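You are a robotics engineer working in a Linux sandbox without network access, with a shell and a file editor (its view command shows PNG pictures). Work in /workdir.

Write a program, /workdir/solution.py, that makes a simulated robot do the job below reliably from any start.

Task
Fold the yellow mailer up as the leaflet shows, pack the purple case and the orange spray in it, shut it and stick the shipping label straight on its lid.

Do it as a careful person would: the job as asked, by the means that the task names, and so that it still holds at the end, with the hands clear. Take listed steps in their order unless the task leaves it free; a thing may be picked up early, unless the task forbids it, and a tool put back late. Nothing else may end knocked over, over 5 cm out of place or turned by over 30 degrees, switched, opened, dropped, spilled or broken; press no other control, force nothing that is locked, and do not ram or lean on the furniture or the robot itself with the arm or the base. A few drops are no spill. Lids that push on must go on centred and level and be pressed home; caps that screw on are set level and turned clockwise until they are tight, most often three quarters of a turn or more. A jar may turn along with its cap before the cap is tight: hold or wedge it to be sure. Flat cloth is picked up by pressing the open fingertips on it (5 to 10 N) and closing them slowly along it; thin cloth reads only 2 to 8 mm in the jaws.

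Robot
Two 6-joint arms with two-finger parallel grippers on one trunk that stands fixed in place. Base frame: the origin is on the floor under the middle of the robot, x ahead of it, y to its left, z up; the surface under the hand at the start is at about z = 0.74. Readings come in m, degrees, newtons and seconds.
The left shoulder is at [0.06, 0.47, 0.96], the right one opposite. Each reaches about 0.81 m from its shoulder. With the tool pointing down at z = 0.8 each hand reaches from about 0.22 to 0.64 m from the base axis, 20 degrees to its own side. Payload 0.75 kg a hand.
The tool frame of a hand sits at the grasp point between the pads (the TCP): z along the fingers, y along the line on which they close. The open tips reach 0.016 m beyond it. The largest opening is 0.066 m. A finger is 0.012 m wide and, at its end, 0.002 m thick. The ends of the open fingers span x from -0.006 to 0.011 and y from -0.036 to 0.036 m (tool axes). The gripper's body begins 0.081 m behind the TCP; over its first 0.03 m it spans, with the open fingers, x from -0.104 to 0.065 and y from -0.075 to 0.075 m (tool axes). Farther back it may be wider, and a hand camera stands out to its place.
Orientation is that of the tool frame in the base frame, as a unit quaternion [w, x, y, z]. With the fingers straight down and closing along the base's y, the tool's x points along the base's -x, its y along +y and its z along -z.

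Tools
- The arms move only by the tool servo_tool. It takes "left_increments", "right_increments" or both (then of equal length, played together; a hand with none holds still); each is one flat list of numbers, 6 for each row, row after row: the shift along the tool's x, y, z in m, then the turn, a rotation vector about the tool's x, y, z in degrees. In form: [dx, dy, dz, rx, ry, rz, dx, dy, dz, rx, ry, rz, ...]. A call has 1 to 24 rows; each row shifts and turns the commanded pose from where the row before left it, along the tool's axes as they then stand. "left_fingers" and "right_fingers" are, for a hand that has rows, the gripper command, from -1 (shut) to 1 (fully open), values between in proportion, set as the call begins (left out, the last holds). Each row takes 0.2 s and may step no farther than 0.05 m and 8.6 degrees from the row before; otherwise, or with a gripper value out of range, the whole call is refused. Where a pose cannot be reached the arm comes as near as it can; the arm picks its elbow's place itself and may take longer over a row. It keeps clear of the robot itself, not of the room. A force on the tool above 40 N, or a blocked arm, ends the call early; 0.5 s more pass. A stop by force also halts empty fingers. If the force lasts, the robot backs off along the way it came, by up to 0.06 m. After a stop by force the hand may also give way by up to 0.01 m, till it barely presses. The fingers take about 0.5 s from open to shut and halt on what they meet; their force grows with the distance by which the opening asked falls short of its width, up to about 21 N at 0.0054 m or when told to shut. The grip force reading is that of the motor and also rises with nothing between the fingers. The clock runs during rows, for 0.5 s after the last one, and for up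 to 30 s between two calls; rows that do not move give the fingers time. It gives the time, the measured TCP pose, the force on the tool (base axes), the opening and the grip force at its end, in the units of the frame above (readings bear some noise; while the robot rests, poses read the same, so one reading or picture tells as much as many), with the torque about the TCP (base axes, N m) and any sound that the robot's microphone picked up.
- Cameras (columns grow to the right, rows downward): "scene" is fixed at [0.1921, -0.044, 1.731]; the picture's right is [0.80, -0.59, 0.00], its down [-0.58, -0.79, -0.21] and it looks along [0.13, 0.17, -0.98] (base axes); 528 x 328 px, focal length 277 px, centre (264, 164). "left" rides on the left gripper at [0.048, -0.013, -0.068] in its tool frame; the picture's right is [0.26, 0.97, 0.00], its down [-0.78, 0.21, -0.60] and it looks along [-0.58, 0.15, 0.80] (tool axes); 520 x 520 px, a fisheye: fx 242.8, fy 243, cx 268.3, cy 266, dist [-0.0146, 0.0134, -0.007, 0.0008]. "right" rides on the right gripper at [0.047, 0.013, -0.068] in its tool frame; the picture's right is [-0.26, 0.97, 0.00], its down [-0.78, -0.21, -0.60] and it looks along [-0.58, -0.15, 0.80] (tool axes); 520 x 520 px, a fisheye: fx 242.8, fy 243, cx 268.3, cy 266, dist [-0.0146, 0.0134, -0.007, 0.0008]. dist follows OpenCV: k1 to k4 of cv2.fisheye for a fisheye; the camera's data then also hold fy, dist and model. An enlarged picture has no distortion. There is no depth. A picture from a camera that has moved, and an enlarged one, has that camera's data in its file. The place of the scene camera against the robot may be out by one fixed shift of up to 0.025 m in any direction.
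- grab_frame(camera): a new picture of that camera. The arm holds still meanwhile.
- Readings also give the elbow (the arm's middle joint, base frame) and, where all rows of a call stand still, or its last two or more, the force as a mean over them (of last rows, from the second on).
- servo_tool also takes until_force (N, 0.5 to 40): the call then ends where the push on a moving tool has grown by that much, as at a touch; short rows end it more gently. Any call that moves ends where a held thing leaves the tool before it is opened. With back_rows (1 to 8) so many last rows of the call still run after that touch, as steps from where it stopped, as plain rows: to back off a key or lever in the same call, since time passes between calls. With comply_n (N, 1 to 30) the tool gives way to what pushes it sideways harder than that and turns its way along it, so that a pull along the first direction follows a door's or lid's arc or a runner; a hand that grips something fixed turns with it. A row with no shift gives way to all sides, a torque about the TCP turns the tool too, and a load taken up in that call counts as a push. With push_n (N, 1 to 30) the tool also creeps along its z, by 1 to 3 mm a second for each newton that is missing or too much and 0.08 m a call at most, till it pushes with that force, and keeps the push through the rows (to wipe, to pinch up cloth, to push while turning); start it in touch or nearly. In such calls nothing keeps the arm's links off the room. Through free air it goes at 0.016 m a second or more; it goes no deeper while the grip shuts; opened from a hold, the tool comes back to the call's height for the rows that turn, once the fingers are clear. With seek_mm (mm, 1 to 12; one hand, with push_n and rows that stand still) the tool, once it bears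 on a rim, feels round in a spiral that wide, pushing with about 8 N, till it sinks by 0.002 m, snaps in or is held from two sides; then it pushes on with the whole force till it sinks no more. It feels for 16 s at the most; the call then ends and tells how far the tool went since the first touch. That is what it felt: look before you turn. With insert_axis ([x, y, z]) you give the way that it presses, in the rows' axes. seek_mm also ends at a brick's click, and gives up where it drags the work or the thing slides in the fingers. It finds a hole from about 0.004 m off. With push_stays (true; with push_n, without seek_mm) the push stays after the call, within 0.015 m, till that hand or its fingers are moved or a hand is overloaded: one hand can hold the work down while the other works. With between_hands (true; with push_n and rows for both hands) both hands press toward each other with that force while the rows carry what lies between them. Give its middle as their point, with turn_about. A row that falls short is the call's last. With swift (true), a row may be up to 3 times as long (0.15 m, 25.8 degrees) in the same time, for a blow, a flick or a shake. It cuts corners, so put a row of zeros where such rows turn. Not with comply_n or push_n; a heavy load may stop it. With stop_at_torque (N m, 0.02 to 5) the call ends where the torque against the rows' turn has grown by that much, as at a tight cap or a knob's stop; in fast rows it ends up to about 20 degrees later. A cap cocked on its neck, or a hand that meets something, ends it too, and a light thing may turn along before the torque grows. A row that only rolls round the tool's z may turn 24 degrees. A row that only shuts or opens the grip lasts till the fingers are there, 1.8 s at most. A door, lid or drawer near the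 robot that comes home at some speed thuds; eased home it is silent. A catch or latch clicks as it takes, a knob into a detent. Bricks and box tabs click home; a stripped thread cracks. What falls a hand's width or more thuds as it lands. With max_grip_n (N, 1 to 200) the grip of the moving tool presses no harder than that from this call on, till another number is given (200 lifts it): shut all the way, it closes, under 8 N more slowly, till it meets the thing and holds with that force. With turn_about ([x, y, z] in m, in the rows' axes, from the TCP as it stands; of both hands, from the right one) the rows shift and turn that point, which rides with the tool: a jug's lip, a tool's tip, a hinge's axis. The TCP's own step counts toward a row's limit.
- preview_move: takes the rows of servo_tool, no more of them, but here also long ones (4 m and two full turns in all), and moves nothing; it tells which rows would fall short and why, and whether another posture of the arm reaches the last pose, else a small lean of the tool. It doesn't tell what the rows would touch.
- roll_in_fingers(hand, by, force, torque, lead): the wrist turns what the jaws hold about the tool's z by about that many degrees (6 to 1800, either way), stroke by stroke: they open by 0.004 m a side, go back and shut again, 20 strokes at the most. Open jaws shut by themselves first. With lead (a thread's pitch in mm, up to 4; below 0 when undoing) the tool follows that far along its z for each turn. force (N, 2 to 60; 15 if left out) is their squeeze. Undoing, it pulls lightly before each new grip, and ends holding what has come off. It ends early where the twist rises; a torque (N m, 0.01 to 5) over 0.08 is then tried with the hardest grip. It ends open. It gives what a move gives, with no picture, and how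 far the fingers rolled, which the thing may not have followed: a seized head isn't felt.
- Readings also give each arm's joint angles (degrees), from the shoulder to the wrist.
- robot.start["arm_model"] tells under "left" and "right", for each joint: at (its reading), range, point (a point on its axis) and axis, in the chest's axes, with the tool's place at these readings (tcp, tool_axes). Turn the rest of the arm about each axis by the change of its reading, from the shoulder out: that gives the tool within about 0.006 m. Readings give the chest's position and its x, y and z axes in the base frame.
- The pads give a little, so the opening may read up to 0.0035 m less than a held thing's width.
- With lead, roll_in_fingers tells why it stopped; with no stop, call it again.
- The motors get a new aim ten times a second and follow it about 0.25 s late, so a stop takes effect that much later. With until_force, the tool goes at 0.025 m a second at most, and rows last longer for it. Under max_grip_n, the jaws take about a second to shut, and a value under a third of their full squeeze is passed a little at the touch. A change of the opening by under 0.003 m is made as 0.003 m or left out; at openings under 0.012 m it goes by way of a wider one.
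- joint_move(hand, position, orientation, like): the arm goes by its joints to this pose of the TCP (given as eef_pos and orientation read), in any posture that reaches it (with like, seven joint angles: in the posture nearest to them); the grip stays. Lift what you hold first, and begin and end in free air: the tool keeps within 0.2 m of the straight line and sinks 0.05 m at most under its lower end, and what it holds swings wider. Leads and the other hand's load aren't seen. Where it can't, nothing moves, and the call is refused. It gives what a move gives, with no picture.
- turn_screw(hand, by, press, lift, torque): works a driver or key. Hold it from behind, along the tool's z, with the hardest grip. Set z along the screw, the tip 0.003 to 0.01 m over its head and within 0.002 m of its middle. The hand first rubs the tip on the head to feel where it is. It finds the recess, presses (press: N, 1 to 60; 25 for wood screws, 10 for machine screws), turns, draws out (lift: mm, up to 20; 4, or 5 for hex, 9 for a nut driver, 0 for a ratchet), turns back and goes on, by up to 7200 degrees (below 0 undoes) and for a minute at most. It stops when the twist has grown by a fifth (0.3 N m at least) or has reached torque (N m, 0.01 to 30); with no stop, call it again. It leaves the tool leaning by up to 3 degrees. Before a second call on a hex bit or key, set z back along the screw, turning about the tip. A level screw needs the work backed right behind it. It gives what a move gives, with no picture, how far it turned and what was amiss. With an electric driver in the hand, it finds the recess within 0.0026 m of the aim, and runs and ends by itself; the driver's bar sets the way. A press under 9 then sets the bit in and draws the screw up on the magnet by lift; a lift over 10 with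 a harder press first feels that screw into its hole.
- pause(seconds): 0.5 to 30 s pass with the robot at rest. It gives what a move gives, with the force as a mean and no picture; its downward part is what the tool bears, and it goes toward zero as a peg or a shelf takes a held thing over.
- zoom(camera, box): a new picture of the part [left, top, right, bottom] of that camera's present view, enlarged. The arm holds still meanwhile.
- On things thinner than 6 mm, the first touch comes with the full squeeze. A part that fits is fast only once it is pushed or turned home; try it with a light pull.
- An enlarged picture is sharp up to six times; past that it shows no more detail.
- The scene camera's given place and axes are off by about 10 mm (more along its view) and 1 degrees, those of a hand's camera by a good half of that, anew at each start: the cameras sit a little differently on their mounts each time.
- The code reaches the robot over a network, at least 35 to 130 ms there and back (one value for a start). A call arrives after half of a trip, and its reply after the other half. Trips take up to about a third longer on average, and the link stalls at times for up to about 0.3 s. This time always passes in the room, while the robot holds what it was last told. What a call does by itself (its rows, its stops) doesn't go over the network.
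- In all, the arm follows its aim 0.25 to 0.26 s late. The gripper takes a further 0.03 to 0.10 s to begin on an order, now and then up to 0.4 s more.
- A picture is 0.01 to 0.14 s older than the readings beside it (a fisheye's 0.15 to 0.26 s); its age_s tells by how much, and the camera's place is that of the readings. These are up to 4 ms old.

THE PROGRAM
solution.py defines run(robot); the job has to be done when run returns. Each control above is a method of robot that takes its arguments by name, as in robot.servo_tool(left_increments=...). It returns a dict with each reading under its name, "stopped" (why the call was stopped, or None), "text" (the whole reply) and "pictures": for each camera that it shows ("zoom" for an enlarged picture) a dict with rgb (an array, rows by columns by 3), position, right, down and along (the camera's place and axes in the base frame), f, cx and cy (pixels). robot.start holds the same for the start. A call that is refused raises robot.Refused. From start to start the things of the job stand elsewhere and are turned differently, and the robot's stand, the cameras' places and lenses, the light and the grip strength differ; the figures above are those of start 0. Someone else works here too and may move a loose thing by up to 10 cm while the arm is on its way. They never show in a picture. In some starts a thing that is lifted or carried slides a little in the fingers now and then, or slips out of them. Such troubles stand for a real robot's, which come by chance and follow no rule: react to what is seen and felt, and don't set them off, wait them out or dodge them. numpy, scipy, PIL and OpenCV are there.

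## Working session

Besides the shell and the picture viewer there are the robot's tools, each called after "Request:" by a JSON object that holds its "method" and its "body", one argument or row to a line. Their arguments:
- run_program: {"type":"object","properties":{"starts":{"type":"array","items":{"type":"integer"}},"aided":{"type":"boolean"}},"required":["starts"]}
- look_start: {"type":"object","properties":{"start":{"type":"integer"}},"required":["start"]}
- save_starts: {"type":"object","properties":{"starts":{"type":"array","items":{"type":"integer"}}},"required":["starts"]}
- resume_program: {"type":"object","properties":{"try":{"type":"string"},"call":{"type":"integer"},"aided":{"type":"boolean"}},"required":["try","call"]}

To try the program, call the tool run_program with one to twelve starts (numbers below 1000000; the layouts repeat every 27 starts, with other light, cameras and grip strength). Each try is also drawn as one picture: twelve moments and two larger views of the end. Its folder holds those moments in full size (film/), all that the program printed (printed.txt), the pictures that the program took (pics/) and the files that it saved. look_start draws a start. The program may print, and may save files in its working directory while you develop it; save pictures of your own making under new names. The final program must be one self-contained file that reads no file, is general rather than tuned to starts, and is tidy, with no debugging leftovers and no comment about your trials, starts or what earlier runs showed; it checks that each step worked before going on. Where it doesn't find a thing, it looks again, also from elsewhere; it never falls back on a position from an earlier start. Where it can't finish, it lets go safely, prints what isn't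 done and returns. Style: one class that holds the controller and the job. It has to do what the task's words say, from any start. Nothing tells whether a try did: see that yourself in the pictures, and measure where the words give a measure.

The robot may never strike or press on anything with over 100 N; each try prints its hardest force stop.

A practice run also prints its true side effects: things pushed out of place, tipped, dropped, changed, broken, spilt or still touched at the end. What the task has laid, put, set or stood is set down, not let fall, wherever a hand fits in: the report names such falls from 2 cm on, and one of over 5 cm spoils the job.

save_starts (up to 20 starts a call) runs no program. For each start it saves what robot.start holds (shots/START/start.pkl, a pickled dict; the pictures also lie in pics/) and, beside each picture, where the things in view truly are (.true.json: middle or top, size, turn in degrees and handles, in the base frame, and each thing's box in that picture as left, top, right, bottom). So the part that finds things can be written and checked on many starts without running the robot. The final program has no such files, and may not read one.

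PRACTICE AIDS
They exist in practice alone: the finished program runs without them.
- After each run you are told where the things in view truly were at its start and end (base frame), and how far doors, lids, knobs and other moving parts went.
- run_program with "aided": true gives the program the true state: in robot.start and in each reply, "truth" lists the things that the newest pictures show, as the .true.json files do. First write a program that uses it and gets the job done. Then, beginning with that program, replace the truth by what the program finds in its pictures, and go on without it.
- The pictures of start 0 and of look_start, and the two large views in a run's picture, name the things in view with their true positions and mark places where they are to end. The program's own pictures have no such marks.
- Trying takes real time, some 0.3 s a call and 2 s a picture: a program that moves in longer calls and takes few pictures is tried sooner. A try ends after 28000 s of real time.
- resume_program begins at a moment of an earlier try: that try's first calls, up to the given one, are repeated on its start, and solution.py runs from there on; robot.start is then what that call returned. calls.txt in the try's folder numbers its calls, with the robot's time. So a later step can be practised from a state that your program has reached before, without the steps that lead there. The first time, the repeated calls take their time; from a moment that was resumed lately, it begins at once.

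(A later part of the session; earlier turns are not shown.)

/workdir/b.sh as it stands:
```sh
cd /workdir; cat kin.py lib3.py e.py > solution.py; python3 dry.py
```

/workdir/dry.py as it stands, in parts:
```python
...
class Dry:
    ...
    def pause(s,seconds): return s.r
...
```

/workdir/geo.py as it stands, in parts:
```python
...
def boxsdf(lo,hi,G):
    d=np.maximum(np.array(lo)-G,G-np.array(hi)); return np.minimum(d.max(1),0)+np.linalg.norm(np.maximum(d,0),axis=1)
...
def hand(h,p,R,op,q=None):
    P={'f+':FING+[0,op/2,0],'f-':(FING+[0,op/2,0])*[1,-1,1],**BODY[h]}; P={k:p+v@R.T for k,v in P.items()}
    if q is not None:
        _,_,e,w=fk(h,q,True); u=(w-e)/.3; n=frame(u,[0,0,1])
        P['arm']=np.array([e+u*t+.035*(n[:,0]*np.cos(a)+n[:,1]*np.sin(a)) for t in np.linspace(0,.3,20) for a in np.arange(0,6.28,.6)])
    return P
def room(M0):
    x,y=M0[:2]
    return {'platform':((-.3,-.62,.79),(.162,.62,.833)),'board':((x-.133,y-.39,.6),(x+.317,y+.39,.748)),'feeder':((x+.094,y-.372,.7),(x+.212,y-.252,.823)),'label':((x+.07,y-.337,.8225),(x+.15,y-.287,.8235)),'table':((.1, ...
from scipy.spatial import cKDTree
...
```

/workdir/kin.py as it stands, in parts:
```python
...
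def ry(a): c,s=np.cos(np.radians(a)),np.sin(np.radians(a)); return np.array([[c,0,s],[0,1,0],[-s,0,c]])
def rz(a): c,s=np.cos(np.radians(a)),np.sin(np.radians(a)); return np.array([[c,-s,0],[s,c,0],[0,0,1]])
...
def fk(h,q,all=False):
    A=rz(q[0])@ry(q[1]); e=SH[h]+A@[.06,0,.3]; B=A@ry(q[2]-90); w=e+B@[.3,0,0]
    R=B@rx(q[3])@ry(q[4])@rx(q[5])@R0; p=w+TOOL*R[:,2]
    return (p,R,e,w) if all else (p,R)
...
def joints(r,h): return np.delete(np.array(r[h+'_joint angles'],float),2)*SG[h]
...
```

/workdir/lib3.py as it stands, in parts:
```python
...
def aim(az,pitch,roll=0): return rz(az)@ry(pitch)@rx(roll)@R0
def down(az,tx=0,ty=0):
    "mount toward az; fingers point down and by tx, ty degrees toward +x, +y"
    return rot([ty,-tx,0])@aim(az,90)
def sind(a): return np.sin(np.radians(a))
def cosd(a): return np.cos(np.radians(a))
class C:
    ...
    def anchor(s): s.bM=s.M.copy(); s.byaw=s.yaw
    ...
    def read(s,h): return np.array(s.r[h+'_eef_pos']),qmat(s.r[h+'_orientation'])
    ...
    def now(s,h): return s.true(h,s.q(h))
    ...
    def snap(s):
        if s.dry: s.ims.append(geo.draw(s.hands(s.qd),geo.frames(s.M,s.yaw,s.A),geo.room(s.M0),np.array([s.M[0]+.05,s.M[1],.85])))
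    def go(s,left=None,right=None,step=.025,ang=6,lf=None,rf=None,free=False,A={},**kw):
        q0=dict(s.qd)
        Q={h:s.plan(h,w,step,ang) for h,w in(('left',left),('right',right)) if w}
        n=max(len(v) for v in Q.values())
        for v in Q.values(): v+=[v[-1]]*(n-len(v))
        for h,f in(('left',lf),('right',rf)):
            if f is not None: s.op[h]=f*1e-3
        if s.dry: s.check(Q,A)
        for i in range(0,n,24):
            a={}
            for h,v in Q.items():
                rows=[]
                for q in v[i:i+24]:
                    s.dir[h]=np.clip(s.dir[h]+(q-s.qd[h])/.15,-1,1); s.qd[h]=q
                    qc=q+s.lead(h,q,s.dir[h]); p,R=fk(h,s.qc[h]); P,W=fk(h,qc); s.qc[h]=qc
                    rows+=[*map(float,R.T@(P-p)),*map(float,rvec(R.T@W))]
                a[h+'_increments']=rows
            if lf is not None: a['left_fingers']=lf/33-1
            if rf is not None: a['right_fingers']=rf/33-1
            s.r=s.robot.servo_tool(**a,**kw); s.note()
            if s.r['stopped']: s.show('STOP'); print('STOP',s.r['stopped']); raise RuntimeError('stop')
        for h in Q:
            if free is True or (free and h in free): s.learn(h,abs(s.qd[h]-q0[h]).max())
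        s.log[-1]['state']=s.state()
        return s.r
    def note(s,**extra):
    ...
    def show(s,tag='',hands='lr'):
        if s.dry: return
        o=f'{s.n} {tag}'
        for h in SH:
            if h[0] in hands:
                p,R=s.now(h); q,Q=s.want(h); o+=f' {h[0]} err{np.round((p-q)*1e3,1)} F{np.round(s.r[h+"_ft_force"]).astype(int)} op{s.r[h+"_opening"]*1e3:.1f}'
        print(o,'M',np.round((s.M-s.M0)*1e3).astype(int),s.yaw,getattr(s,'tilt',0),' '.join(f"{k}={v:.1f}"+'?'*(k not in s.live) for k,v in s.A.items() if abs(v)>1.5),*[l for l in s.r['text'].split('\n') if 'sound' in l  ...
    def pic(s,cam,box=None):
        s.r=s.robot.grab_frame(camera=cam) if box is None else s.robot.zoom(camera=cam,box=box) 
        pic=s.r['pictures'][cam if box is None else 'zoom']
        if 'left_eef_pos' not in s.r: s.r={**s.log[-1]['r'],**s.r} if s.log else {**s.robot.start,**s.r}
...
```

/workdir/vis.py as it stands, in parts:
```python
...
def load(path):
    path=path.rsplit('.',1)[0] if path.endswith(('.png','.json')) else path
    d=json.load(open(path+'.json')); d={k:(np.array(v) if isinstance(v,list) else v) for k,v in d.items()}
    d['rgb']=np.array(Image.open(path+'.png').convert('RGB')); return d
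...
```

```bash
cd /workdir && cat > e.py <<'E'
RESUME=('023_start0',29)
def main(c):
    at=c.at; H=aim(80,50,0); c.anchor()
    def arc(a,r=205,y=52,h=33,dx=0): return at((59+dx+r*cosd(a),y,r*sind(a)),ry(-min(a,80,80-(a-110)*.6))@aim(-90,0,-90),h)
    for b in(58,48,38,28): c.go(left=[arc(b)],step=.02,A=dict(B=b)); c.show(f'back','l')
    c.go(left=[arc(28,y=150)]); c.show('free','l')
    G=aim(80,55); c.go(right=[at((-26,-130,25),aim(90,45)),at((30,0,25),G)],rf=0,free=True); c.go(right=[at((45,0,7),G)],step=.01,free=True); c.show('H','r')
    c.go(right=[at((102,0,7),G)],step=.006); c.show('shift','r')
    if c.dry: c.M=c.M+[.04,0]
    c.go(right=[at((80,0,25),G)],step=.01); c.anchor(); G=aim(90,45)
    c.go(right=[at((-10,-125,25),G)],rf=54,free=True); c.go(right=[at((-10,-125,-6),G)],step=.005); c.show('H','r')
    W=down(90,10,0); y=-20
    c.go(left=[at((0,150,170),down(0),0,(0,60,-30)),at((-130,y,70),W,33,None)],free=True); c.go(left=[at((-130,y,10),W,33)],free=True,step=.01); c.show()
    c.go(left=[at((-130,y,-2),W,33)],step=.004); c.snap(); c.go(left=[at((-117,y,-2),W,33)],step=.004); c.show('push')
    for a in(8,20,35,50,62):
        c.go(left=[at((-59-58*cosd(a),y,59*sind(a)),W,33)],step=.004,A=dict(F=a)); c.show('lift','l')
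    c.snap()
E
sh b.sh
```

```text
30 J {'l': [-14, 38, 98, -104, 79, 105]} | l.f/tuck=2 r.f/board=-10 r.f/table=-2 r.f/Rfe=5 r.f/Ro=-1 r.f/Rt=-0 r.f/Ri=3
31 J {'l': [-13, 45, 88, -102, 80, 92]} | 
32 J {'l': [-13, 52, 79, -102, 80, 80]} | 
33 J {'l': [-12, 60, 68, -101, 80, 67]} | 
34 J {'l': [-1, 58, 73, -94, 88, 69]} | 
35 J {'r': [56, 49, 72, 29, 31, -43]} dqr=17 | 
36 J {'r': [54, 53, 68, 30, 31, -45]} | r.f/floor=1
37 J {'r': [50, 61, 53, 28, 40, -45]} | r.f/B=-1 r.f/lid=-0
38 J {'r': [51, 55, 60, 28, 38, -44]} | 
39 J {'r': [41, 37, 104, 83, 34, -117]} dqr=13 | 
40 J {'r': [41, 42, 103, 89, 33, -124]} | r.f/Ro=-1 r.f/board=-10 r.f/table=-2 r.f/Rt=2 r.body/feeder=4
41 J {'l': [-64, 27, 97, 9, 52, -161]} | 
43 J {'l': [-64, 34, 99, 11, 44, -164]} | 
44 J {'l': [-64, 35, 99, 11, 42, -164]} | l.f/board=-2 l.f/table=6
45 J {'l': [-63, 36, 97, 11, 43, -162]} | l.f/F=-1
46 J {'l': [-63, 35, 97, 11, 44, -162]} | 
47 J {'l': [-62, 34, 97, 10, 46, -161]} | 
48 J {'l': [-61, 32, 95, 10, 48, -159]} | 
49 J {'l': [-60, 32, 94, 9, 50, -158]} | 
50 J {'l': [-59, 32, 92, 9, 51, -156]} | 
```

Request:
{"method": "resume_program", "body": {
  "try": "023_start0",
  "call": 29,
  "aided": true
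}}

```text
start 0: the program ran to its end; ended at 99 s after 21 calls; force stops 0; side effects: order box right side is still touched; picture: runs/024_start0/film.png
truly, at the start (base frame, m): yellow mailer middle [0.3, 0.076, 0.749], turned -90.0 degrees; purple case middle [0.306, 0.376, 0.759], turned -174.0 degrees; yellow mailer inside top [0.304, 0.076, 0.751], turned -90.0 degrees; orange spray middle [0.539, 0.348, 0.765], turned -96.0 degrees; shipping label middle [0.41, -0.236, 0.823], turned -90.0 degrees; yellow mailer right back ear middle [0.389, -0.035, 0.749], turned to 0.0 degrees (shut 90.0, open 0.0); yellow mailer right outer wall middle [0.3, -0.044, 0.749], turned to 0.0 degrees (shut 90.0, open 0.0); yellow mailer right wall top middle [0.3, -0.079, 0.749], turned to -0.0 degrees (shut 90.0, open 0.0); yellow mailer right inner wall middle [0.3, -0.113, 0.749], turned to -0.0 degrees (shut 90.0, open 0.0); yellow mailer back wall middle [0.391, 0.076, 0.749], turned to -0.0 degrees (shut 90.0, open 0.0); packing board middle [0.392, 0.076, 0.744], turned -90.0 degrees; yellow mailer right lid wing middle [0.48, -0.024, 0.749], turned to 0.0 degrees (shut 90.0, open 0.0); yellow mailer right front ear middle [0.211, -0.035, 0.749], turned to -0.0 degrees (shut 90.0, open 0.0); yellow mailer lid middle [0.479, 0.076, 0.749], turned to 0.0 degrees (shut 90.0, open 0.0); yellow mailer front wall middle [0.21, 0.076, 0.749], turned to 0.0 degrees (shut 90.0, open 0.0); label feeder middle [0.453, -0.236, 0.785], turned -90.0 degrees
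truly, at the end (base frame, m): yellow mailer middle [0.385, 0.085, 0.749], turned -96.0 degrees; purple case middle [0.306, 0.376, 0.759], turned -174.0 degrees; yellow mailer inside top [0.389, 0.084, 0.751], turned -96.0 degrees; orange spray middle [0.539, 0.349, 0.765], turned -96.0 degrees; shipping label middle [0.41, -0.236, 0.823], turned -90.0 degrees; yellow mailer right outer wall middle [0.371, -0.035, 0.749], turned to -0.0 degrees (shut 90.0, open 0.0); yellow mailer right wall top middle [0.367, -0.069, 0.749], turned to 0.2 degrees (shut 90.0, open 0.0); yellow mailer right inner wall middle [0.364, -0.103, 0.75], turned to -0.0 degrees (shut 90.0, open 0.0); yellow mailer front wall middle [0.295, 0.095, 0.75], turned to 1.3 degrees (shut 90.0, open 0.0); yellow mailer right front ear middle [0.284, -0.016, 0.75], turned to 0.2 degrees (shut 90.0, open 0.0); yellow mailer right back ear middle [0.45, -0.035, 0.773], turned to -0.6 degrees (shut 90.0, open 0.0); packing board middle [0.392, 0.076, 0.744], turned -90.0 degrees; yellow mailer back wall middle [0.463, 0.076, 0.774], turned to 51.3 degrees (shut 90.0, open 0.0); yellow mailer left front ear middle [0.309, 0.205, 0.75], turned to 0.0 degrees (shut 90.0, open 0.0); yellow mailer left outer wall middle [0.398, 0.204, 0.749], turned to 0.0 degrees (shut 90.0, open 0.0); yellow mailer right lid wing middle [0.508, -0.03, 0.843], turned to -0.0 degrees (shut 90.0, open 0.0)
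truly, parts that move: yellow mailer right back ear turns from 90 (shut) to 0 (open) degrees: 0 at the start, -0.6 to 0 on the way, -0.6 at the end; yellow mailer right outer wall turns from 90 (shut) to 0 (open) degrees: 0 at the start, 0 to 0.2 on the way, -0 at the end; yellow mailer right wall top turns from 90 (shut) to 0 (open) degrees: -0 at the start, -0 to 0.2 on the way, 0.2 at the end; yellow mailer right inner wall turns from 90 (shut) to 0 (open) degrees: -0 at the start, -0 to -0 on the way, -0 at the end; yellow mailer back wall turns from 90 (shut) to 0 (open) degrees: -0 at the start, -0 to 134.3 on the way, 51.3 at the end; yellow mailer right lid wing turns from 90 (shut) to 0 (open) degrees: 0 at the start, 0 to 0 on the way, -0 at the end; yellow mailer right front ear turns from 90 (shut) to 0 (open) degrees: -0 at the start, -0 to 0.2 on the way, 0.2 at the end; yellow mailer lid turns from 90 (shut) to 0 (open) degrees: 0 at the start, -1.1 to 9.7 on the way, -1.1 at the end
30 back l err[-1.5  0.1  0.5] F[-10   2   4] op65.3 M [42  8] -1.0 0 B=64.5
31 back l err[-1.3  0.6  0.8] F[-12   1   3] op65.3 M [42  8] -1.0 0 B=63.9
32 back l err[-2.2  1.7 -0.3] F[-12   2   5] op65.3 M [42  8] -1.0 0 B=54.4
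33 back l err[-2.2  1.5  0.5] F[-16   4   6] op65.3 M [42  8] -1.0 0 B=45.0
34 free l err[-0.8  0.6 -0.7] F[16 -1 -9] op65.3 M [42  8] -1.0 0 B=44.5
36 H r err[ 0.6 -0.5 -1.4] F[-11 -14   5] op0.0 M [42  8] -1.0 0 B=44.5
37 shift r err[-0.4  1.   0.2] F[-15 -16   5] op0.0 M [82 11] -5.0 0 B=45.6
40 H r err[ 3.1  4.5 11.3] F[-7 -6 12] op53.8 M [82 11] -5.0 0 B=46.0
43  l err[ 1.3  1.1 -1.1] F[ 1 -2  5] op65.3 r err[ 4.5  5.5 11.2] F[-4 -3 10] op53.8 M [82  9] -5.0 0 B=51.3
45 push l err[-3.7 -1.4  3.1] F[-11  12   8] op66.0 r err[ 4.6  5.5 11.1] F[-2 -1 11] op53.8 M [83  9] -6.0 0 B=51.3
46 lift l err[-3.   1.3 -3.4] F[-4  2 -7] op66.0 M [85  9] -6.0 0 B=51.3
47 lift l err[ 1.   0.8 -1.5] F[-1  2 -8] op65.3 M [85  9] -6.0 0 B=51.3
48 lift l err[ 0.3  0.8 -0.4] F[ 0  2 -6] op65.3 M [85  9] -6.0 0 B=51.3
49 lift l err[-0.7  0.4 -2.3] F[-1  3 -7] op65.3 M [85  9] -6.0 0 B=51.3
50 lift l err[-0.   0.7 -1.3] F[-4  5 -4] op65.3 M [85  9] -6.0 0 B=51.3
```

```bash
cd /workdir && cat > e.py <<'E'
RESUME=('024_start0',43)
def main(c):
    at=c.at; y=-35
    def rep(tag):
        if c.dry: return ''
        p,R=c.now('left'); P=rz(c.byaw).T@(p+R@[.0035,.033,0]-[*c.bM,.748])*1e3
        return f'{tag}({P[0]:.1f},{P[2]:.1f} f{c.r["left_ft_force"][0]:.0f} F={c.A["F"]:.1f}{"" if "F" in c.live else "?"})'
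    for lean,pre in((10,3),(20,3),(30,3),(20,7),(10,7),(30,7)):
        c.anchor(); W=down(90,lean,0); o=[]
        c.go(left=[at((-132,y,12),W,33)],free=True,step=.01)
        c.go(left=[at((-132,y,-3),W,33)],step=.004); o.append(rep('dn'))
        c.go(left=[at((-122+pre,y,-3),W,33)],step=.004); o.append(rep('in'))
        for z in(2,5,8,13):
            c.go(left=[at((-122+pre+z*z/120,y,z),W,33)],step=.003); o.append(rep(''))
        c.go(left=[at((-134,y,13),W,33)],step=.004); o.append(rep('rel'))
        if not c.dry: print(c.n,lean,pre,*o,np.round((c.M-c.bM)*1e3),c.yaw)
E
sh b.sh | grep -v '| $' | cut -c1-150 | grep -E 'plat|ERR|r '
```

```text
ERR unreachable left [0.2786 0.0624 0.7713] [ -70.2672   30.9026  102.6713   29.6997   40.9499 -177.1709]
```

Request:
{"method": "resume_program", "body": {
  "try": "024_start0",
  "call": 43,
  "aided": true
}}

```text
start 0: the program ran to its end; ended at 99 s after 8 calls; force stops 0; side effects: order box right side is still touched; picture: runs/025_start0/film.png
truly, at the start (base frame, m): yellow mailer middle [0.3, 0.076, 0.749], turned -90.0 degrees; purple case middle [0.306, 0.376, 0.759], turned -174.0 degrees; yellow mailer inside top [0.304, 0.076, 0.751], turned -90.0 degrees; orange spray middle [0.539, 0.348, 0.765], turned -96.0 degrees; shipping label middle [0.41, -0.236, 0.823], turned -90.0 degrees; yellow mailer right back ear middle [0.389, -0.035, 0.749], turned to 0.0 degrees (shut 90.0, open 0.0); yellow mailer right outer wall middle [0.3, -0.044, 0.749], turned to 0.0 degrees (shut 90.0, open 0.0); yellow mailer right wall top middle [0.3, -0.079, 0.749], turned to -0.0 degrees (shut 90.0, open 0.0); yellow mailer right inner wall middle [0.3, -0.113, 0.749], turned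 to -0.0 degrees (shut 90.0, open 0.0); yellow mailer back wall middle [0.391, 0.076, 0.749], turned to -0.0 degrees (shut 90.0, open 0.0); packing board middle [0.392, 0.076, 0.744], turned -90.0 degrees; yellow mailer right lid wing middle [0.48, -0.024, 0.749], turned to 0.0 degrees (shut 90.0, open 0.0); yellow mailer right front ear middle [0.211, -0.035, 0.749], turned to -0.0 degrees (shut 90.0, open 0.0); yellow mailer lid middle [0.479, 0.076, 0.749], turned to 0.0 degrees (shut 90.0, open 0.0); yellow mailer front wall middle [0.21, 0.076, 0.749], turned to 0.0 degrees (shut 90.0, open 0.0); label feeder middle [0.453, -0.236, 0.785], turned -90.0 degrees
truly, at the end (base frame, m): yellow mailer middle [0.384, 0.085, 0.749], turned -96.0 degrees; purple case middle [0.306, 0.376, 0.759], turned -174.0 degrees; yellow mailer inside top [0.388, 0.085, 0.751], turned -96.0 degrees; orange spray middle [0.539, 0.349, 0.765], turned -96.0 degrees; shipping label middle [0.41, -0.236, 0.823], turned -90.0 degrees; yellow mailer right outer wall middle [0.371, -0.034, 0.749], turned to -0.0 degrees (shut 90.0, open 0.0); yellow mailer right wall top middle [0.367, -0.069, 0.749], turned to 0.2 degrees (shut 90.0, open 0.0); yellow mailer front wall middle [0.295, 0.095, 0.75], turned to 0.8 degrees (shut 90.0, open 0.0); yellow mailer right inner wall middle [0.364, -0.103, 0.75], turned to -0.0 degrees (shut 90.0, open 0.0); yellow mailer right front ear middle [0.283, -0.016, 0.75], turned to 0.2 degrees (shut 90.0, open 0.0); yellow mailer right back ear middle [0.45, -0.034, 0.773], turned to -0.6 degrees (shut 90.0, open 0.0); packing board middle [0.392, 0.076, 0.744], turned -90.0 degrees; yellow mailer left front ear middle [0.308, 0.205, 0.75], turned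 to 0.0 degrees (shut 90.0, open 0.0); yellow mailer back wall middle [0.463, 0.076, 0.774], turned to 51.3 degrees (shut 90.0, open 0.0); yellow mailer right lid wing middle [0.508, -0.03, 0.843], turned to -0.0 degrees (shut 90.0, open 0.0); yellow mailer left outer wall middle [0.398, 0.204, 0.749], turned to 0.0 degrees (shut 90.0, open 0.0)
truly, parts that move: yellow mailer right back ear turns from 90 (shut) to 0 (open) degrees: 0 at the start, -0.6 to 0 on the way, -0.6 at the end; yellow mailer right outer wall turns from 90 (shut) to 0 (open) degrees: 0 at the start, 0 to 0 on the way, -0 at the end; yellow mailer right wall top turns from 90 (shut) to 0 (open) degrees: -0 at the start, -0 to 0.2 on the way, 0.2 at the end; yellow mailer right inner wall turns from 90 (shut) to 0 (open) degrees: -0 at the start, -0 to -0 on the way, -0 at the end; yellow mailer back wall turns from 90 (shut) to 0 (open) degrees: -0 at the start, -0 to 54.4 on the way, 51.3 at the end; yellow mailer right lid wing turns from 90 (shut) to 0 (open) degrees: 0 at the start, 0 to 0 on the way, -0 at the end; yellow mailer right front ear turns from 90 (shut) to 0 (open) degrees: -0 at the start, -0 to 0.2 on the way, 0.2 at the end; yellow mailer lid turns from 90 (shut) to 0 (open) degrees: 0 at the start, -1.1 to 1.3 on the way, -1.1 at the end
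51 10 3 dn(-129.7,1.0 f0 F=0.6) in(-121.9,1.1 f-10 F=0.6) (-121.3,1.6 f-3 F=0.9) (-121.2,2.0 f-2 F=1.2) (-120.9,4.4 f-2 F=3.3) (-117.1,10.5 f-1 F=0.8) rel(-133.2,10.3 f6 F=0.8) [2. 0.] -6.0
ERR unreachable left [0.2803 0.0642 0.7713] [ -69.9017   30.5872  103.2823   29.8251   40.2207 -176.0808]
```

```bash
cd /workdir && sed -i 's/for lean,pre in(.*/for lean,pre in((20,3),(10,7),(20,7),(28,4),(28,7),(10,10)):/; s/W=down(90,lean,0)/W=down(90,lean,-6)/; s/y=-35/y=-25/; s/W=down(90,lean,-6)/W=rot([0,-lean,0])@aim(90-(lean-10)*1.0,90)/' e.py && sh b.sh | grep -v '| $' | cut -c1-150 | grep -E 'plat|ERR|r '; sh b.sh | tail -1
```

```text
ERR unreachable left [0.2763 0.0623 0.7752] [ -74.0639   30.6035  105.6602   43.5551   41.0466 -174.1483]
ERR unreachable left [0.2763 0.0623 0.7752] [ -74.0639   30.6035  105.6602   43.5551   41.0466 -174.1483]
```

```bash
cd /workdir && sed -i 's/(28,4),(28,7),//; s/(10,10))/(10,10),(20,10))/' e.py && sh b.sh | grep -v '| $' | cut -c1-150 | grep -E 'plat|ERR|r '; sh b.sh | tail -1
```

```text
83 J {'l': [-69, 31, 104, 27, 40, -167]} | 
```

Request:
{"method": "resume_program", "body": {
  "try": "024_start0",
  "call": 43,
  "aided": true
}}

```text
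start 0: the program ran to its end; ended at 140 s after 40 calls; force stops 0; side effects: order box right side is still touched; picture: runs/026_start0/film.png
truly, at the start (base frame, m): yellow mailer middle [0.3, 0.076, 0.749], turned -90.0 degrees; purple case middle [0.306, 0.376, 0.759], turned -174.0 degrees; yellow mailer inside top [0.304, 0.076, 0.751], turned -90.0 degrees; orange spray middle [0.539, 0.348, 0.765], turned -96.0 degrees; shipping label middle [0.41, -0.236, 0.823], turned -90.0 degrees; yellow mailer right back ear middle [0.389, -0.035, 0.749], turned to 0.0 degrees (shut 90.0, open 0.0); yellow mailer right outer wall middle [0.3, -0.044, 0.749], turned to 0.0 degrees (shut 90.0, open 0.0); yellow mailer right wall top middle [0.3, -0.079, 0.749], turned to -0.0 degrees (shut 90.0, open 0.0); yellow mailer right inner wall middle [0.3, -0.113, 0.749], turned to -0.0 degrees (shut 90.0, open 0.0); yellow mailer back wall middle [0.391, 0.076, 0.749], turned to -0.0 degrees (shut 90.0, open 0.0); packing board middle [0.392, 0.076, 0.744], turned -90.0 degrees; yellow mailer right lid wing middle [0.48, -0.024, 0.749], turned to 0.0 degrees (shut 90.0, open 0.0); yellow mailer right front ear middle [0.211, -0.035, 0.749], turned to -0.0 degrees (shut 90.0, open 0.0); yellow mailer lid middle [0.479, 0.076, 0.749], turned to 0.0 degrees (shut 90.0, open 0.0); yellow mailer front wall middle [0.21, 0.076, 0.749], turned to 0.0 degrees (shut 90.0, open 0.0); label feeder middle [0.453, -0.236, 0.785], turned -90.0 degrees
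truly, at the end (base frame, m): yellow mailer middle [0.382, 0.085, 0.749], turned -95.0 degrees; purple case middle [0.306, 0.376, 0.759], turned -174.0 degrees; yellow mailer inside top [0.386, 0.085, 0.751], turned -95.0 degrees; orange spray middle [0.539, 0.349, 0.765], turned -96.0 degrees; shipping label middle [0.41, -0.236, 0.823], turned -90.0 degrees; yellow mailer right outer wall middle [0.37, -0.034, 0.749], turned to -0.0 degrees (shut 90.0, open 0.0); yellow mailer right wall top middle [0.367, -0.069, 0.749], turned to 0.2 degrees (shut 90.0, open 0.0); yellow mailer right inner wall middle [0.364, -0.103, 0.75], turned to -0.0 degrees (shut 90.0, open 0.0); yellow mailer front wall middle [0.292, 0.094, 0.75], turned to 0.6 degrees (shut 90.0, open 0.0); yellow mailer right back ear middle [0.449, -0.033, 0.773], turned to -0.6 degrees (shut 90.0, open 0.0); yellow mailer right front ear middle [0.282, -0.017, 0.75], turned to 0.1 degrees (shut 90.0, open 0.0); packing board middle [0.392, 0.076, 0.744], turned -90.0 degrees; yellow mailer left front ear middle [0.303, 0.204, 0.75], turned to -0.0 degrees (shut 90.0, open 0.0); yellow mailer back wall middle [0.46, 0.078, 0.774], turned to 51.3 degrees (shut 90.0, open 0.0); yellow mailer right lid wing middle [0.507, -0.028, 0.843], turned to -0.0 degrees (shut 90.0, open 0.0); yellow mailer left outer wall middle [0.393, 0.204, 0.749], turned to -0.0 degrees (shut 90.0, open 0.0)
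truly, parts that move: yellow mailer right back ear turns from 90 (shut) to 0 (open) degrees: 0 at the start, -0.6 to 0 on the way, -0.6 at the end; yellow mailer right outer wall turns from 90 (shut) to 0 (open) degrees: 0 at the start, 0 to 0 on the way, -0 at the end; yellow mailer right wall top turns from 90 (shut) to 0 (open) degrees: -0 at the start, -0 to 0.2 on the way, 0.2 at the end; yellow mailer right inner wall turns from 90 (shut) to 0 (open) degrees: -0 at the start, -0 to -0 on the way, -0 at the end; yellow mailer back wall turns from 90 (shut) to 0 (open) degrees: -0 at the start, -0 to 51.3 on the way, 51.3 at the end; yellow mailer right lid wing turns from 90 (shut) to 0 (open) degrees: 0 at the start, 0 to 0 on the way, -0 at the end; yellow mailer right front ear turns from 90 (shut) to 0 (open) degrees: -0 at the start, -0 to 0.2 on the way, 0.1 at the end; yellow mailer lid turns from 90 (shut) to 0 (open) degrees: 0 at the start, 0 to 0 on the way, 0 at the end
51 20 3 dn(-131.7,9.6 f2 F=0.6) in(-116.4,16.2 f-4 F=0.6) (-116.0,23.1 f-1 F=0.6) (-115.7,26.1 f-1 F=0.6) (-115.5,28.8 f1 F=0.6) (-114.4,33.6 f-2 F=0.6) rel(-131.0,32.9 f5 F=0.6) [0. 0.] -5.0
59 10 7 dn(-129.1,14.1 f-3 F=0.6) in(-113.5,13.9 f-7 F=0.6) (-112.0,21.5 f0 F=0.6) (-111.8,24.5 f1 F=0.6) (-111.3,27.0 f0 F=0.6) (-110.8,31.0 f-1 F=0.6) rel(-131.6,31.5 f6 F=0.6) [0. 0.] -5.0
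67 20 7 dn(-131.1,18.9 f1 F=0.6) in(-113.7,18.9 f-5 F=0.6) (-113.2,23.8 f0 F=0.6) (-112.8,25.3 f-1 F=0.6) (-112.5,27.6 f-2 F=0.6) (-111.9,32.8 f-2 F=0.6) rel(-131.9,32.7 f6 F=0.6) [0. 0.] -5.0
75 10 10 dn(-128.3,17.5 f-0 F=0.6) in(-111.5,14.9 f-6 F=0.6) (-112.0,19.9 f-1 F=0.6) (-111.8,23.0 f-2 F=0.6) (-111.2,26.4 f-2 F=0.6) (-109.7,31.8 f-2 F=0.6) rel(-134.1,32.1 f6 F=0.6) [0. 0.] -5.0
83 20 10 dn(-131.9,18.6 f-0 F=0.6) in(-111.4,18.8 f-6 F=0.6) (-110.6,22.8 f-0 F=0.6) (-110.6,25.1 f-1 F=0.6) (-109.8,28.3 f-1 F=0.6) (-109.6,33.7 f-1 F=0.6) rel(-131.8,33.6 f4 F=0.6) [0. 0.] -5.0
```

```bash
cd /workdir && python3 - <<'E'
import pickle,glob,re,collections
L=pickle.load(open('runs/026_start0/log.pkl','rb'))
print(L[0]['r'].keys())
for l in L[:3]: print(l['n'],l['r']['text'][:330].replace('\n',' | '),'\n')
seen=collections.Counter()
for f in sorted(glob.glob('runs/*/log.pkl')):
    try: L=pickle.load(open(f,'rb'))
    except: continue
    for l in L:
        t=l['r'].get('text','').split('clock')[0].strip()
        k=re.sub(r'[\d.]+','#',t)
        if k not in seen: print(f[5:8],l['n'],t[:400])
        seen[k]+=1
E
```

```text
dict_keys(['stopped', 'text', 'clock', 'left_eef_pos', 'left_orientation', 'left_ft_force', 'left_wrist_torque', 'left_opening', 'left_grip_force', 'left_joint angles', 'left_elbow', 'right_eef_pos', 'right_orientation', 'right_ft_force', 'right_wrist_torque', 'right_opening', 'right_grip_force', 'right_joint angles', 'right_elbow', "left joints allow a turn about the tool's z of", 'chest position', 'chest axes', 'truth'])
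44 clock: 90.3 | left_eef_pos: [0.2743, 0.0757, 0.7798] | left_orientation: [0.12, -0.622, 0.766, -0.109] | left_ft_force: [5.9, -11.3, -5.0] | left_wrist_torque: [0.22, 0.06, 0.08] | left_opening: 0.0653 | left_grip_force: 0.0 | left_joint angles: [68.9, 31.8, 0.0, 103.8, -27.2, 39.7, 167.4] | left_elbow: [0.135, 0.2751, 1.1828] | right_eef_pos: [0 

45 clock: 91.2 | left_eef_pos: [0.2736, 0.0758, 0.7794] | left_orientation: [0.121, -0.619, 0.768, -0.109] | left_ft_force: [1.8, -1.3, -2.3] | left_wrist_torque: [-0.28, -0.03, -0.1] | left_opening: 0.0653 | left_grip_force: 0.0 | left_joint angles: [69.0, 31.8, 0.0, 104.0, -27.4, 39.5, 167.3] | left_elbow: [0.1351, 0.2749, 1.1839] | left hand out  

46 clock: 92.6 | left_eef_pos: [0.2884, 0.0713, 0.7863] | left_orientation: [0.117, -0.62, 0.766, -0.118] | left_ft_force: [-4.3, 10.0, 1.1] | left_wrist_torque: [-0.15, -0.04, -0.11] | left_opening: 0.0653 | left_grip_force: 0.2 | left_joint angles: [67.4, 31.8, 0.0, 102.3, -26.8, 39.6, 165.2] | left_elbow: [0.14, 0.2768, 1.184] | right_eef_pos: [0 

007 1 
010 5 5.96 times; it has an f, cx and cy of its own
010 7 taken
```

```bash
cd /workdir && python3 - <<'E'
import pickle,glob,re,collections
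from kin import *
import geo
seen=collections.Counter()
for f in sorted(glob.glob('runs/*/log.pkl')):
    try: L=pickle.load(open(f,'rb'))
    except: continue
    for l in L:
        r=l['r']
        for t in r.get('text','').split('\n'):
            if t.split(':')[0] in r or t.startswith('truth'): continue
            k=re.sub(r'[-\d.]+','#',t)
            if k not in seen: print(f[5:8],l['n'],t[:400])
            seen[k]+=1
print()
for f in ['020','023','026']:
  for l in pickle.load(open(f'runs/{f}_start0/log.pkl','rb')):
    r=l['r']
    for t in r.get('text','').split('\n'):
        if 'out' in t[:20]:
            q=joints(r,'left'); p,R=fk('left',q); P=geo.hand('left',p+R[:,2]*.017,R,r['left_opening'],q)
            d={k:geo.boxsdf(*geo.room([.3,.076])['platform'],G).min() for k,G in P.items()}; k=min(d,key=d.get)
            q2=joints(r,'right'); p,R=fk('right',q2); P2=geo.hand('right',p+R[:,2]*.017,R,r['right_opening'],q2)
            e={(a,b):geo.cKDTree(G).query(H)[0].min() for a,G in P.items() for b,H in P2.items()}; j=min(e,key=e.get)
            print(f,l['n'],t[:90],k,round(d[k]*1e3),j,round(e[j]*1e3))
E
```

```text
020 32 left hand out of reach, approached as far as the arm can: row 14 (row 14: the arm would me cam 15 ('f+', 'mount') 204
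023 30 left hand out of reach, approached as far as the arm can: row 23 (row 23: the arm would me cam 10 ('f+', 'mount') 197
026 45 left hand out of reach, approached as far as the arm can: row 1 (row 1: the arm would meet rail 11 ('cam', 'f+') 83
026 61 left hand out of reach, approached as far as the arm can: row 4 (row 4: the arm would meet rail 13 ('rail', 'mount') 83
026 77 left hand out of reach, approached as far as the arm can: row 4 (row 4: the arm would meet rail 12 ('rail', 'mount') 83
```

```bash
cd /workdir && sed -i "s/'platform':((-.3,-.62,.79),(.162,.62,.833))/'platform':((-.3,-.62,.775),(.177,.62,.848))/" geo.py && python3 - <<'E'
s=open('lib3.py').read()
s=s.replace("""            if s.r['stopped']:""","""            for l in s.r['text'].split('\\n'):
                if 'out of reach' in l: print(s.n,l); raise RuntimeError('clipped')
            if s.r['stopped']:""")
open('lib3.py','w').write(s)
E
cat > e.py <<'E'
RESUME=('024_start0',37)
def main(c):
    at=c.at; y=20; G=aim(80,55)
    c.go(right=[at((122,0,7),G)],step=.006); c.show('shift','r')
    if c.dry: c.M=c.M+[.02,0]
    c.go(right=[at((100,0,20),G)],step=.01); c.anchor(); G=aim(80,50)
    c.go(right=[at((30,0,15),G)],free=True); c.go(right=[at((30,0,-8),G)],step=.005); c.show('H','r')
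    def rep(tag):
        if c.dry: return ''
        p,R=c.now('left'); P=rz(c.byaw).T@(p+R@[.0035,.033,0]-[*c.bM,.748])*1e3
        return f'{tag}({P[0]:.1f},{P[2]:.1f} f{c.r["left_ft_force"][0]:.0f} F={c.A["F"]:.1f}{"" if "F" in c.live else "?"})'
    c.go(left=[at((0,150,170),down(0),0,(0,60,-30)),at((-132,y,70),down(90,10),33,None)],free=True)
    for lean,pre in((18,3),(10,7),(18,7),(5,7),(10,10)):
        c.anchor(); W=down(90,lean,0); o=[]
        c.go(left=[at((-132,y,12),W,33)],free=True,step=.01)
        c.go(left=[at((-132,y,-3),W,33)],step=.004); o.append(rep('dn'))
        c.go(left=[at((-122+pre,y,-3),W,33)],step=.004); o.append(rep('in'))
        for z in(2,5,8,13):
            c.go(left=[at((-122+pre+z*z/120,y,z),W,33)],step=.003); o.append(rep(''))
        c.go(left=[at((-134,y,13),W,33)],step=.004); o.append(rep('rel'))
        if not c.dry: print(c.n,lean,pre,*o,np.round((c.M-c.bM)*1e3),c.yaw)
E
sh b.sh | grep -v '| $' | cut -c1-150 | grep -E 'plat|ERR|r '; sh b.sh | tail -1
```

```text
54 J {'l': [-56, 32, 106, 11, 37, -153]} | l.f/F=-1 l.f/floor=5 l.cam/r rail=5
70 J {'l': [-54, 33, 103, 4, 40, -145]} | l.f/floor=-0 l.cam/r rail=-3
78 J {'l': [-56, 32, 105, 11, 37, -153]} | l.f/F=-1 l.f/floor=5 l.cam/r rail=2
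83 J {'l': [-59, 28, 109, 11, 38, -155]} | 
```

```bash
cd /workdir && sed -i 's/y=20; G/y=36; G/; s/(30,0,15)/(32,5,15)/; s/(30,0,-8)/(32,5,-8)/' e.py && sh b.sh | grep -v '| $' | cut -c1-150 | grep -E 'plat|ERR|r '; sh b.sh | tail -1
```

```text
70 J {'l': [-53, 32, 106, 4, 39, -144]} | l.f/floor=-0 l.cam/r rail=2
83 J {'l': [-57, 27, 112, 11, 36, -154]} | 
```

Request:
{"method": "resume_program", "body": {
  "try": "024_start0",
  "call": 37,
  "aided": true
}}

```text
start 0: the program ran to its end; ended at 138 s after 46 calls; force stops 0; side effects: order box is still touched; picture: runs/027_start0/film.png
truly, at the start (base frame, m): yellow mailer middle [0.3, 0.076, 0.749], turned -90.0 degrees; purple case middle [0.306, 0.376, 0.759], turned -174.0 degrees; yellow mailer inside top [0.304, 0.076, 0.751], turned -90.0 degrees; orange spray middle [0.539, 0.348, 0.765], turned -96.0 degrees; shipping label middle [0.41, -0.236, 0.823], turned -90.0 degrees; yellow mailer right back ear middle [0.389, -0.035, 0.749], turned to 0.0 degrees (shut 90.0, open 0.0); yellow mailer right outer wall middle [0.3, -0.044, 0.749], turned to 0.0 degrees (shut 90.0, open 0.0); yellow mailer right wall top middle [0.3, -0.079, 0.749], turned to -0.0 degrees (shut 90.0, open 0.0); yellow mailer right inner wall middle [0.3, -0.113, 0.749], turned to -0.0 degrees (shut 90.0, open 0.0); yellow mailer back wall middle [0.391, 0.076, 0.749], turned to -0.0 degrees (shut 90.0, open 0.0); packing board middle [0.392, 0.076, 0.744], turned -90.0 degrees; yellow mailer right lid wing middle [0.48, -0.024, 0.749], turned to 0.0 degrees (shut 90.0, open 0.0); yellow mailer right front ear middle [0.211, -0.035, 0.749], turned to -0.0 degrees (shut 90.0, open 0.0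); yellow mailer lid middle [0.479, 0.076, 0.749], turned to 0.0 degrees (shut 90.0, open 0.0); yellow mailer front wall middle [0.21, 0.076, 0.749], turned to 0.0 degrees (shut 90.0, open 0.0); label feeder middle [0.453, -0.236, 0.785], turned -90.0 degrees
truly, at the end (base frame, m): yellow mailer middle [0.416, 0.09, 0.749], turned -102.0 degrees; purple case middle [0.306, 0.376, 0.759], turned -174.0 degrees; yellow mailer inside top [0.42, 0.089, 0.751], turned -102.0 degrees; orange spray middle [0.539, 0.349, 0.765], turned -96.0 degrees; shipping label middle [0.41, -0.236, 0.823], turned -90.0 degrees; yellow mailer front wall middle [0.328, 0.108, 0.75], turned to 0.2 degrees (shut 90.0, open 0.0); yellow mailer back wall middle [0.494, 0.074, 0.774], turned to 51.3 degrees (shut 90.0, open 0.0); packing board middle [0.392, 0.076, 0.744], turned -90.0 degrees; yellow mailer left front ear middle [0.351, 0.217, 0.75], turned to 0.0 degrees (shut 90.0, open 0.0); yellow mailer left back ear middle [0.515, 0.184, 0.773], turned to -0.4 degrees (shut 90.0, open 0.0); yellow mailer right back ear middle [0.471, -0.034, 0.773], turned to -0.6 degrees (shut 90.0, open 0.0); yellow mailer left outer wall middle [0.44, 0.208, 0.75], turned to 0.0 degrees (shut 90.0, open 0.0); yellow mailer right outer wall middle [0.393, -0.027, 0.75], turned to 0.0 degrees (shut 90.0, open 0.0); yellow mailer lid middle [0.549, 0.063, 0.843], turned to -0.8 degrees (shut 90.0, open 0.0); yellow mailer right front ear middle [0.307, -0.001, 0.75], turned to 0.1 degrees (shut 90.0, open 0.0); yellow mailer left wall top middle [0.447, 0.242, 0.75], turned to -0.0 degrees (shut 90.0, open 0.0)
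truly, parts that move: yellow mailer right back ear turns from 90 (shut) to 0 (open) degrees: 0 at the start, -0.6 to 0 on the way, -0.6 at the end; yellow mailer right outer wall turns from 90 (shut) to 0 (open) degrees: 0 at the start, 0 to 0.1 on the way, 0 at the end; yellow mailer right wall top turns from 90 (shut) to 0 (open) degrees: -0 at the start, -0 to 0.2 on the way, 0.2 at the end; yellow mailer right inner wall turns from 90 (shut) to 0 (open) degrees: -0 at the start, -0 to -0 on the way, -0 at the end; yellow mailer back wall turns from 90 (shut) to 0 (open) degrees: -0 at the start, -0 to 54.4 on the way, 51.3 at the end; yellow mailer right lid wing turns from 90 (shut) to 0 (open) degrees: 0 at the start, 0 to 0 on the way, -0 at the end; yellow mailer right front ear turns from 90 (shut) to 0 (open) degrees: -0 at the start, -0 to 0.2 on the way, 0.1 at the end; yellow mailer lid turns from 90 (shut) to 0 (open) degrees: 0 at the start, -1.1 to 1.3 on the way, -0.8 at the end
38 shift r err[-0.8  0.9 -0.3] F[-17 -17   4] op0.0 M [102  13] -8.0 0 B=46.2
41 H r err[ 3.2  5.6 12.8] F[-11 -15  14] op0.0 M [104  14] -8.0 0 B=47.0
51 18 3 dn(-130.9,1.2 f0 F=0.6) in(-121.2,1.1 f-10 F=0.6) (-120.7,2.2 f-6 F=1.0) (-120.6,2.5 f-3 F=1.2) (-120.2,5.0 f-3 F=1.4) (-117.2,11.0 f-2 F=1.1) rel(-133.4,11.2 f6 F=1.1) [1. 1.] -8.0
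59 10 7 dn(-129.1,0.8 f-3 F=1.1) in(-120.0,0.9 f-15 F=1.1) (-118.7,1.6 f-6 F=1.5) (-118.2,2.3 f-5 F=2.0) (-118.0,4.9 f-5 F=3.8) (-117.5,9.2 f-3 F=6.2) rel(-134.3,12.5 f7 F=0.2) [3. 0.] -9.0
67 18 7 dn(-131.9,1.3 f-1 F=0.2) in(-119.9,1.3 f-16 F=0.0) (-118.4,2.1 f-4 F=0.5) (-118.6,3.3 f-5 F=1.5) (-118.0,5.0 f-5 F=3.1) (-113.6,12.1 f-2 F=0.6) rel(-133.6,12.3 f6 F=0.6) [3. 0.] -10.0
75 5 7 dn(-129.3,0.6 f-2 F=0.6) in(-121.1,0.8 f-16 F=0.5) (-121.0,1.2 f-6 F=0.6) (-120.4,2.6 f-5 F=2.0) (-120.1,4.7 f-6 F=3.7) (-119.7,9.2 f-8 F=6.6) rel(-134.8,13.0 f8 F=0.4) [1. 0.] -10.0
83 10 10 dn(-132.3,0.8 f-1 F=0.4) in(-119.0,0.8 f-19 F=0.5) (-116.8,1.4 f-9 F=0.8) (-116.4,2.6 f-6 F=1.7) (-116.0,5.6 f-4 F=4.3) (-115.7,9.7 f-6 F=7.1) rel(-133.3,12.9 f8 F=0.2) [ 4. -1.] -12.0
```

```bash
cd /workdir && cat > e.py <<'E'
RESUME=('027_start0',82)
def main(c):
    at=c.at; y=36; W=down(90,10,0); c.anchor()
    arc=lambda a,r,h=33: at((-59-r*cosd(a),y,1.5+r*sind(a)),W,h)
    for a in(25,40,55,70,90):
        c.go(left=[arc(a-7,55),arc(a,55)],step=.004,A=dict(F=a)); c.show('lift','l')
    c.go(left=[arc(a,52) for a in(80,60,40,20)],step=.01,A=dict(F=35)); c.show('rest','l')
    G=aim(95,54); c.go(right=[at((32,5,25),aim(80,50)),at((-10,-120,25),G)],left=[arc(20,52,0)],rf=54,lf=0,free=['right']); c.go(right=[at((-10,-120,-6),G)],step=.005); c.show('H','r'); c.anchor()
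    W=down(90,0,0)
    for top,wait in((90,0),(90,30),(120,0),(120,0),(150,0),(150,30),(178,0),(183,20)):
        c.go(left=[arc(a,50,-3) for a in np.linspace(35,top,8)],step=.015,A=dict(F=top)); c.show(f'fold {top}','l')
        if wait: c.r=c.robot.pause(seconds=wait); c.note()
        c.go(left=[arc(a,50,-3) for a in np.linspace(top,25,8)],step=.015,A=dict(F=50)); c.show('rest','l')
    c.r=c.robot.pause(seconds=30); c.note(); c.show('30s','l')
E
sh b.sh | grep -v '| $' | cut -c1-150 | grep -E 'plat|ERR|r '; sh b.sh | tail -1
```

```text
83 J {'l': [-51, 27, 108, 8, 38, -139]} | l.f/F=-1 r.f/board=-12 r.f/table=-4 r.f/floor=-1 l.rail/r mount=4
84 J {'l': [-50, 26, 106, 8, 40, -138]} | l.rail/r mount=-4
85 J {'l': [-49, 26, 104, 7, 42, -136]} | l.rail/r mount=-10
86 J {'l': [-48, 27, 101, 6, 44, -134]} | l.f/r mount=3
87 J {'l': [-47, 29, 96, 6, 47, -132]} | l.f/r mount=-11 r.rail/F=-1 l.body/r mount=-8 l.cam/r mount=-4
109 J {'l': [-50, 28, 106, -2, 45, -131]} | 
```

```bash
cd /workdir && cat > e.py <<'E'
RESUME=('027_start0',83)
def main(c):
    at=c.at; y=-24; W=down(90,7,0); c.anchor()
    arc=lambda a,r,h=33: at((-59-r*cosd(a),y,1.5+r*sind(a)),W,h)
    G=aim(98,52); c.go(right=[at((32,5,25),aim(80,50)),at((-12,-125,25),G)],rf=54,free=True); c.go(right=[at((-12,-125,-9),G)],step=.005); c.show('H','r'); c.anchor()
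    c.go(left=[at((-132,y,12),W,33)],free=True,step=.01); c.go(left=[at((-132,y,-3),W,33),at((-114,y,-3),W,33)],step=.004); c.show('in','l')
    for a in(12,25,40,55,70,90):
        c.go(left=[arc(a-7,55),arc(a,55)],step=.004,A=dict(F=a)); c.show('lift','l')
    c.go(left=[arc(a,52) for a in(80,60,40,20)],step=.01,A=dict(F=35)); c.show('rest','l')
    y=20; c.go(left=[arc(20,52,0)],lf=0)
    W=down(90,0,0)
    for top,wait in((90,0),(90,30),(120,0),(120,0),(150,0),(150,30),(178,0),(183,20)):
        c.go(left=[arc(a,50,-3) for a in np.linspace(35,top,8)],step=.015,A=dict(F=top)); c.show(f'fold {top}','l')
        if wait: c.r=c.robot.pause(seconds=wait); c.note()
        c.go(left=[arc(a,50,-3) for a in np.linspace(top,25,8)],step=.015,A=dict(F=50)); c.show('rest','l')
    c.r=c.robot.pause(seconds=30); c.note(); c.show('30s','l')
E
sh b.sh | grep -v '| $' | cut -c1-150 | grep -E 'plat|ERR|r |feed|label'; sh b.sh | tail -1
```

```text
91 J {'l': [-54, 33, 90, 4, 51, -137]} | l.cam/r mount=5
92 J {'l': [-53, 34, 87, 3, 53, -135]} | l.cam/r mount=2
114 J {'l': [-52, 30, 104, -2, 46, -131]} | 
```

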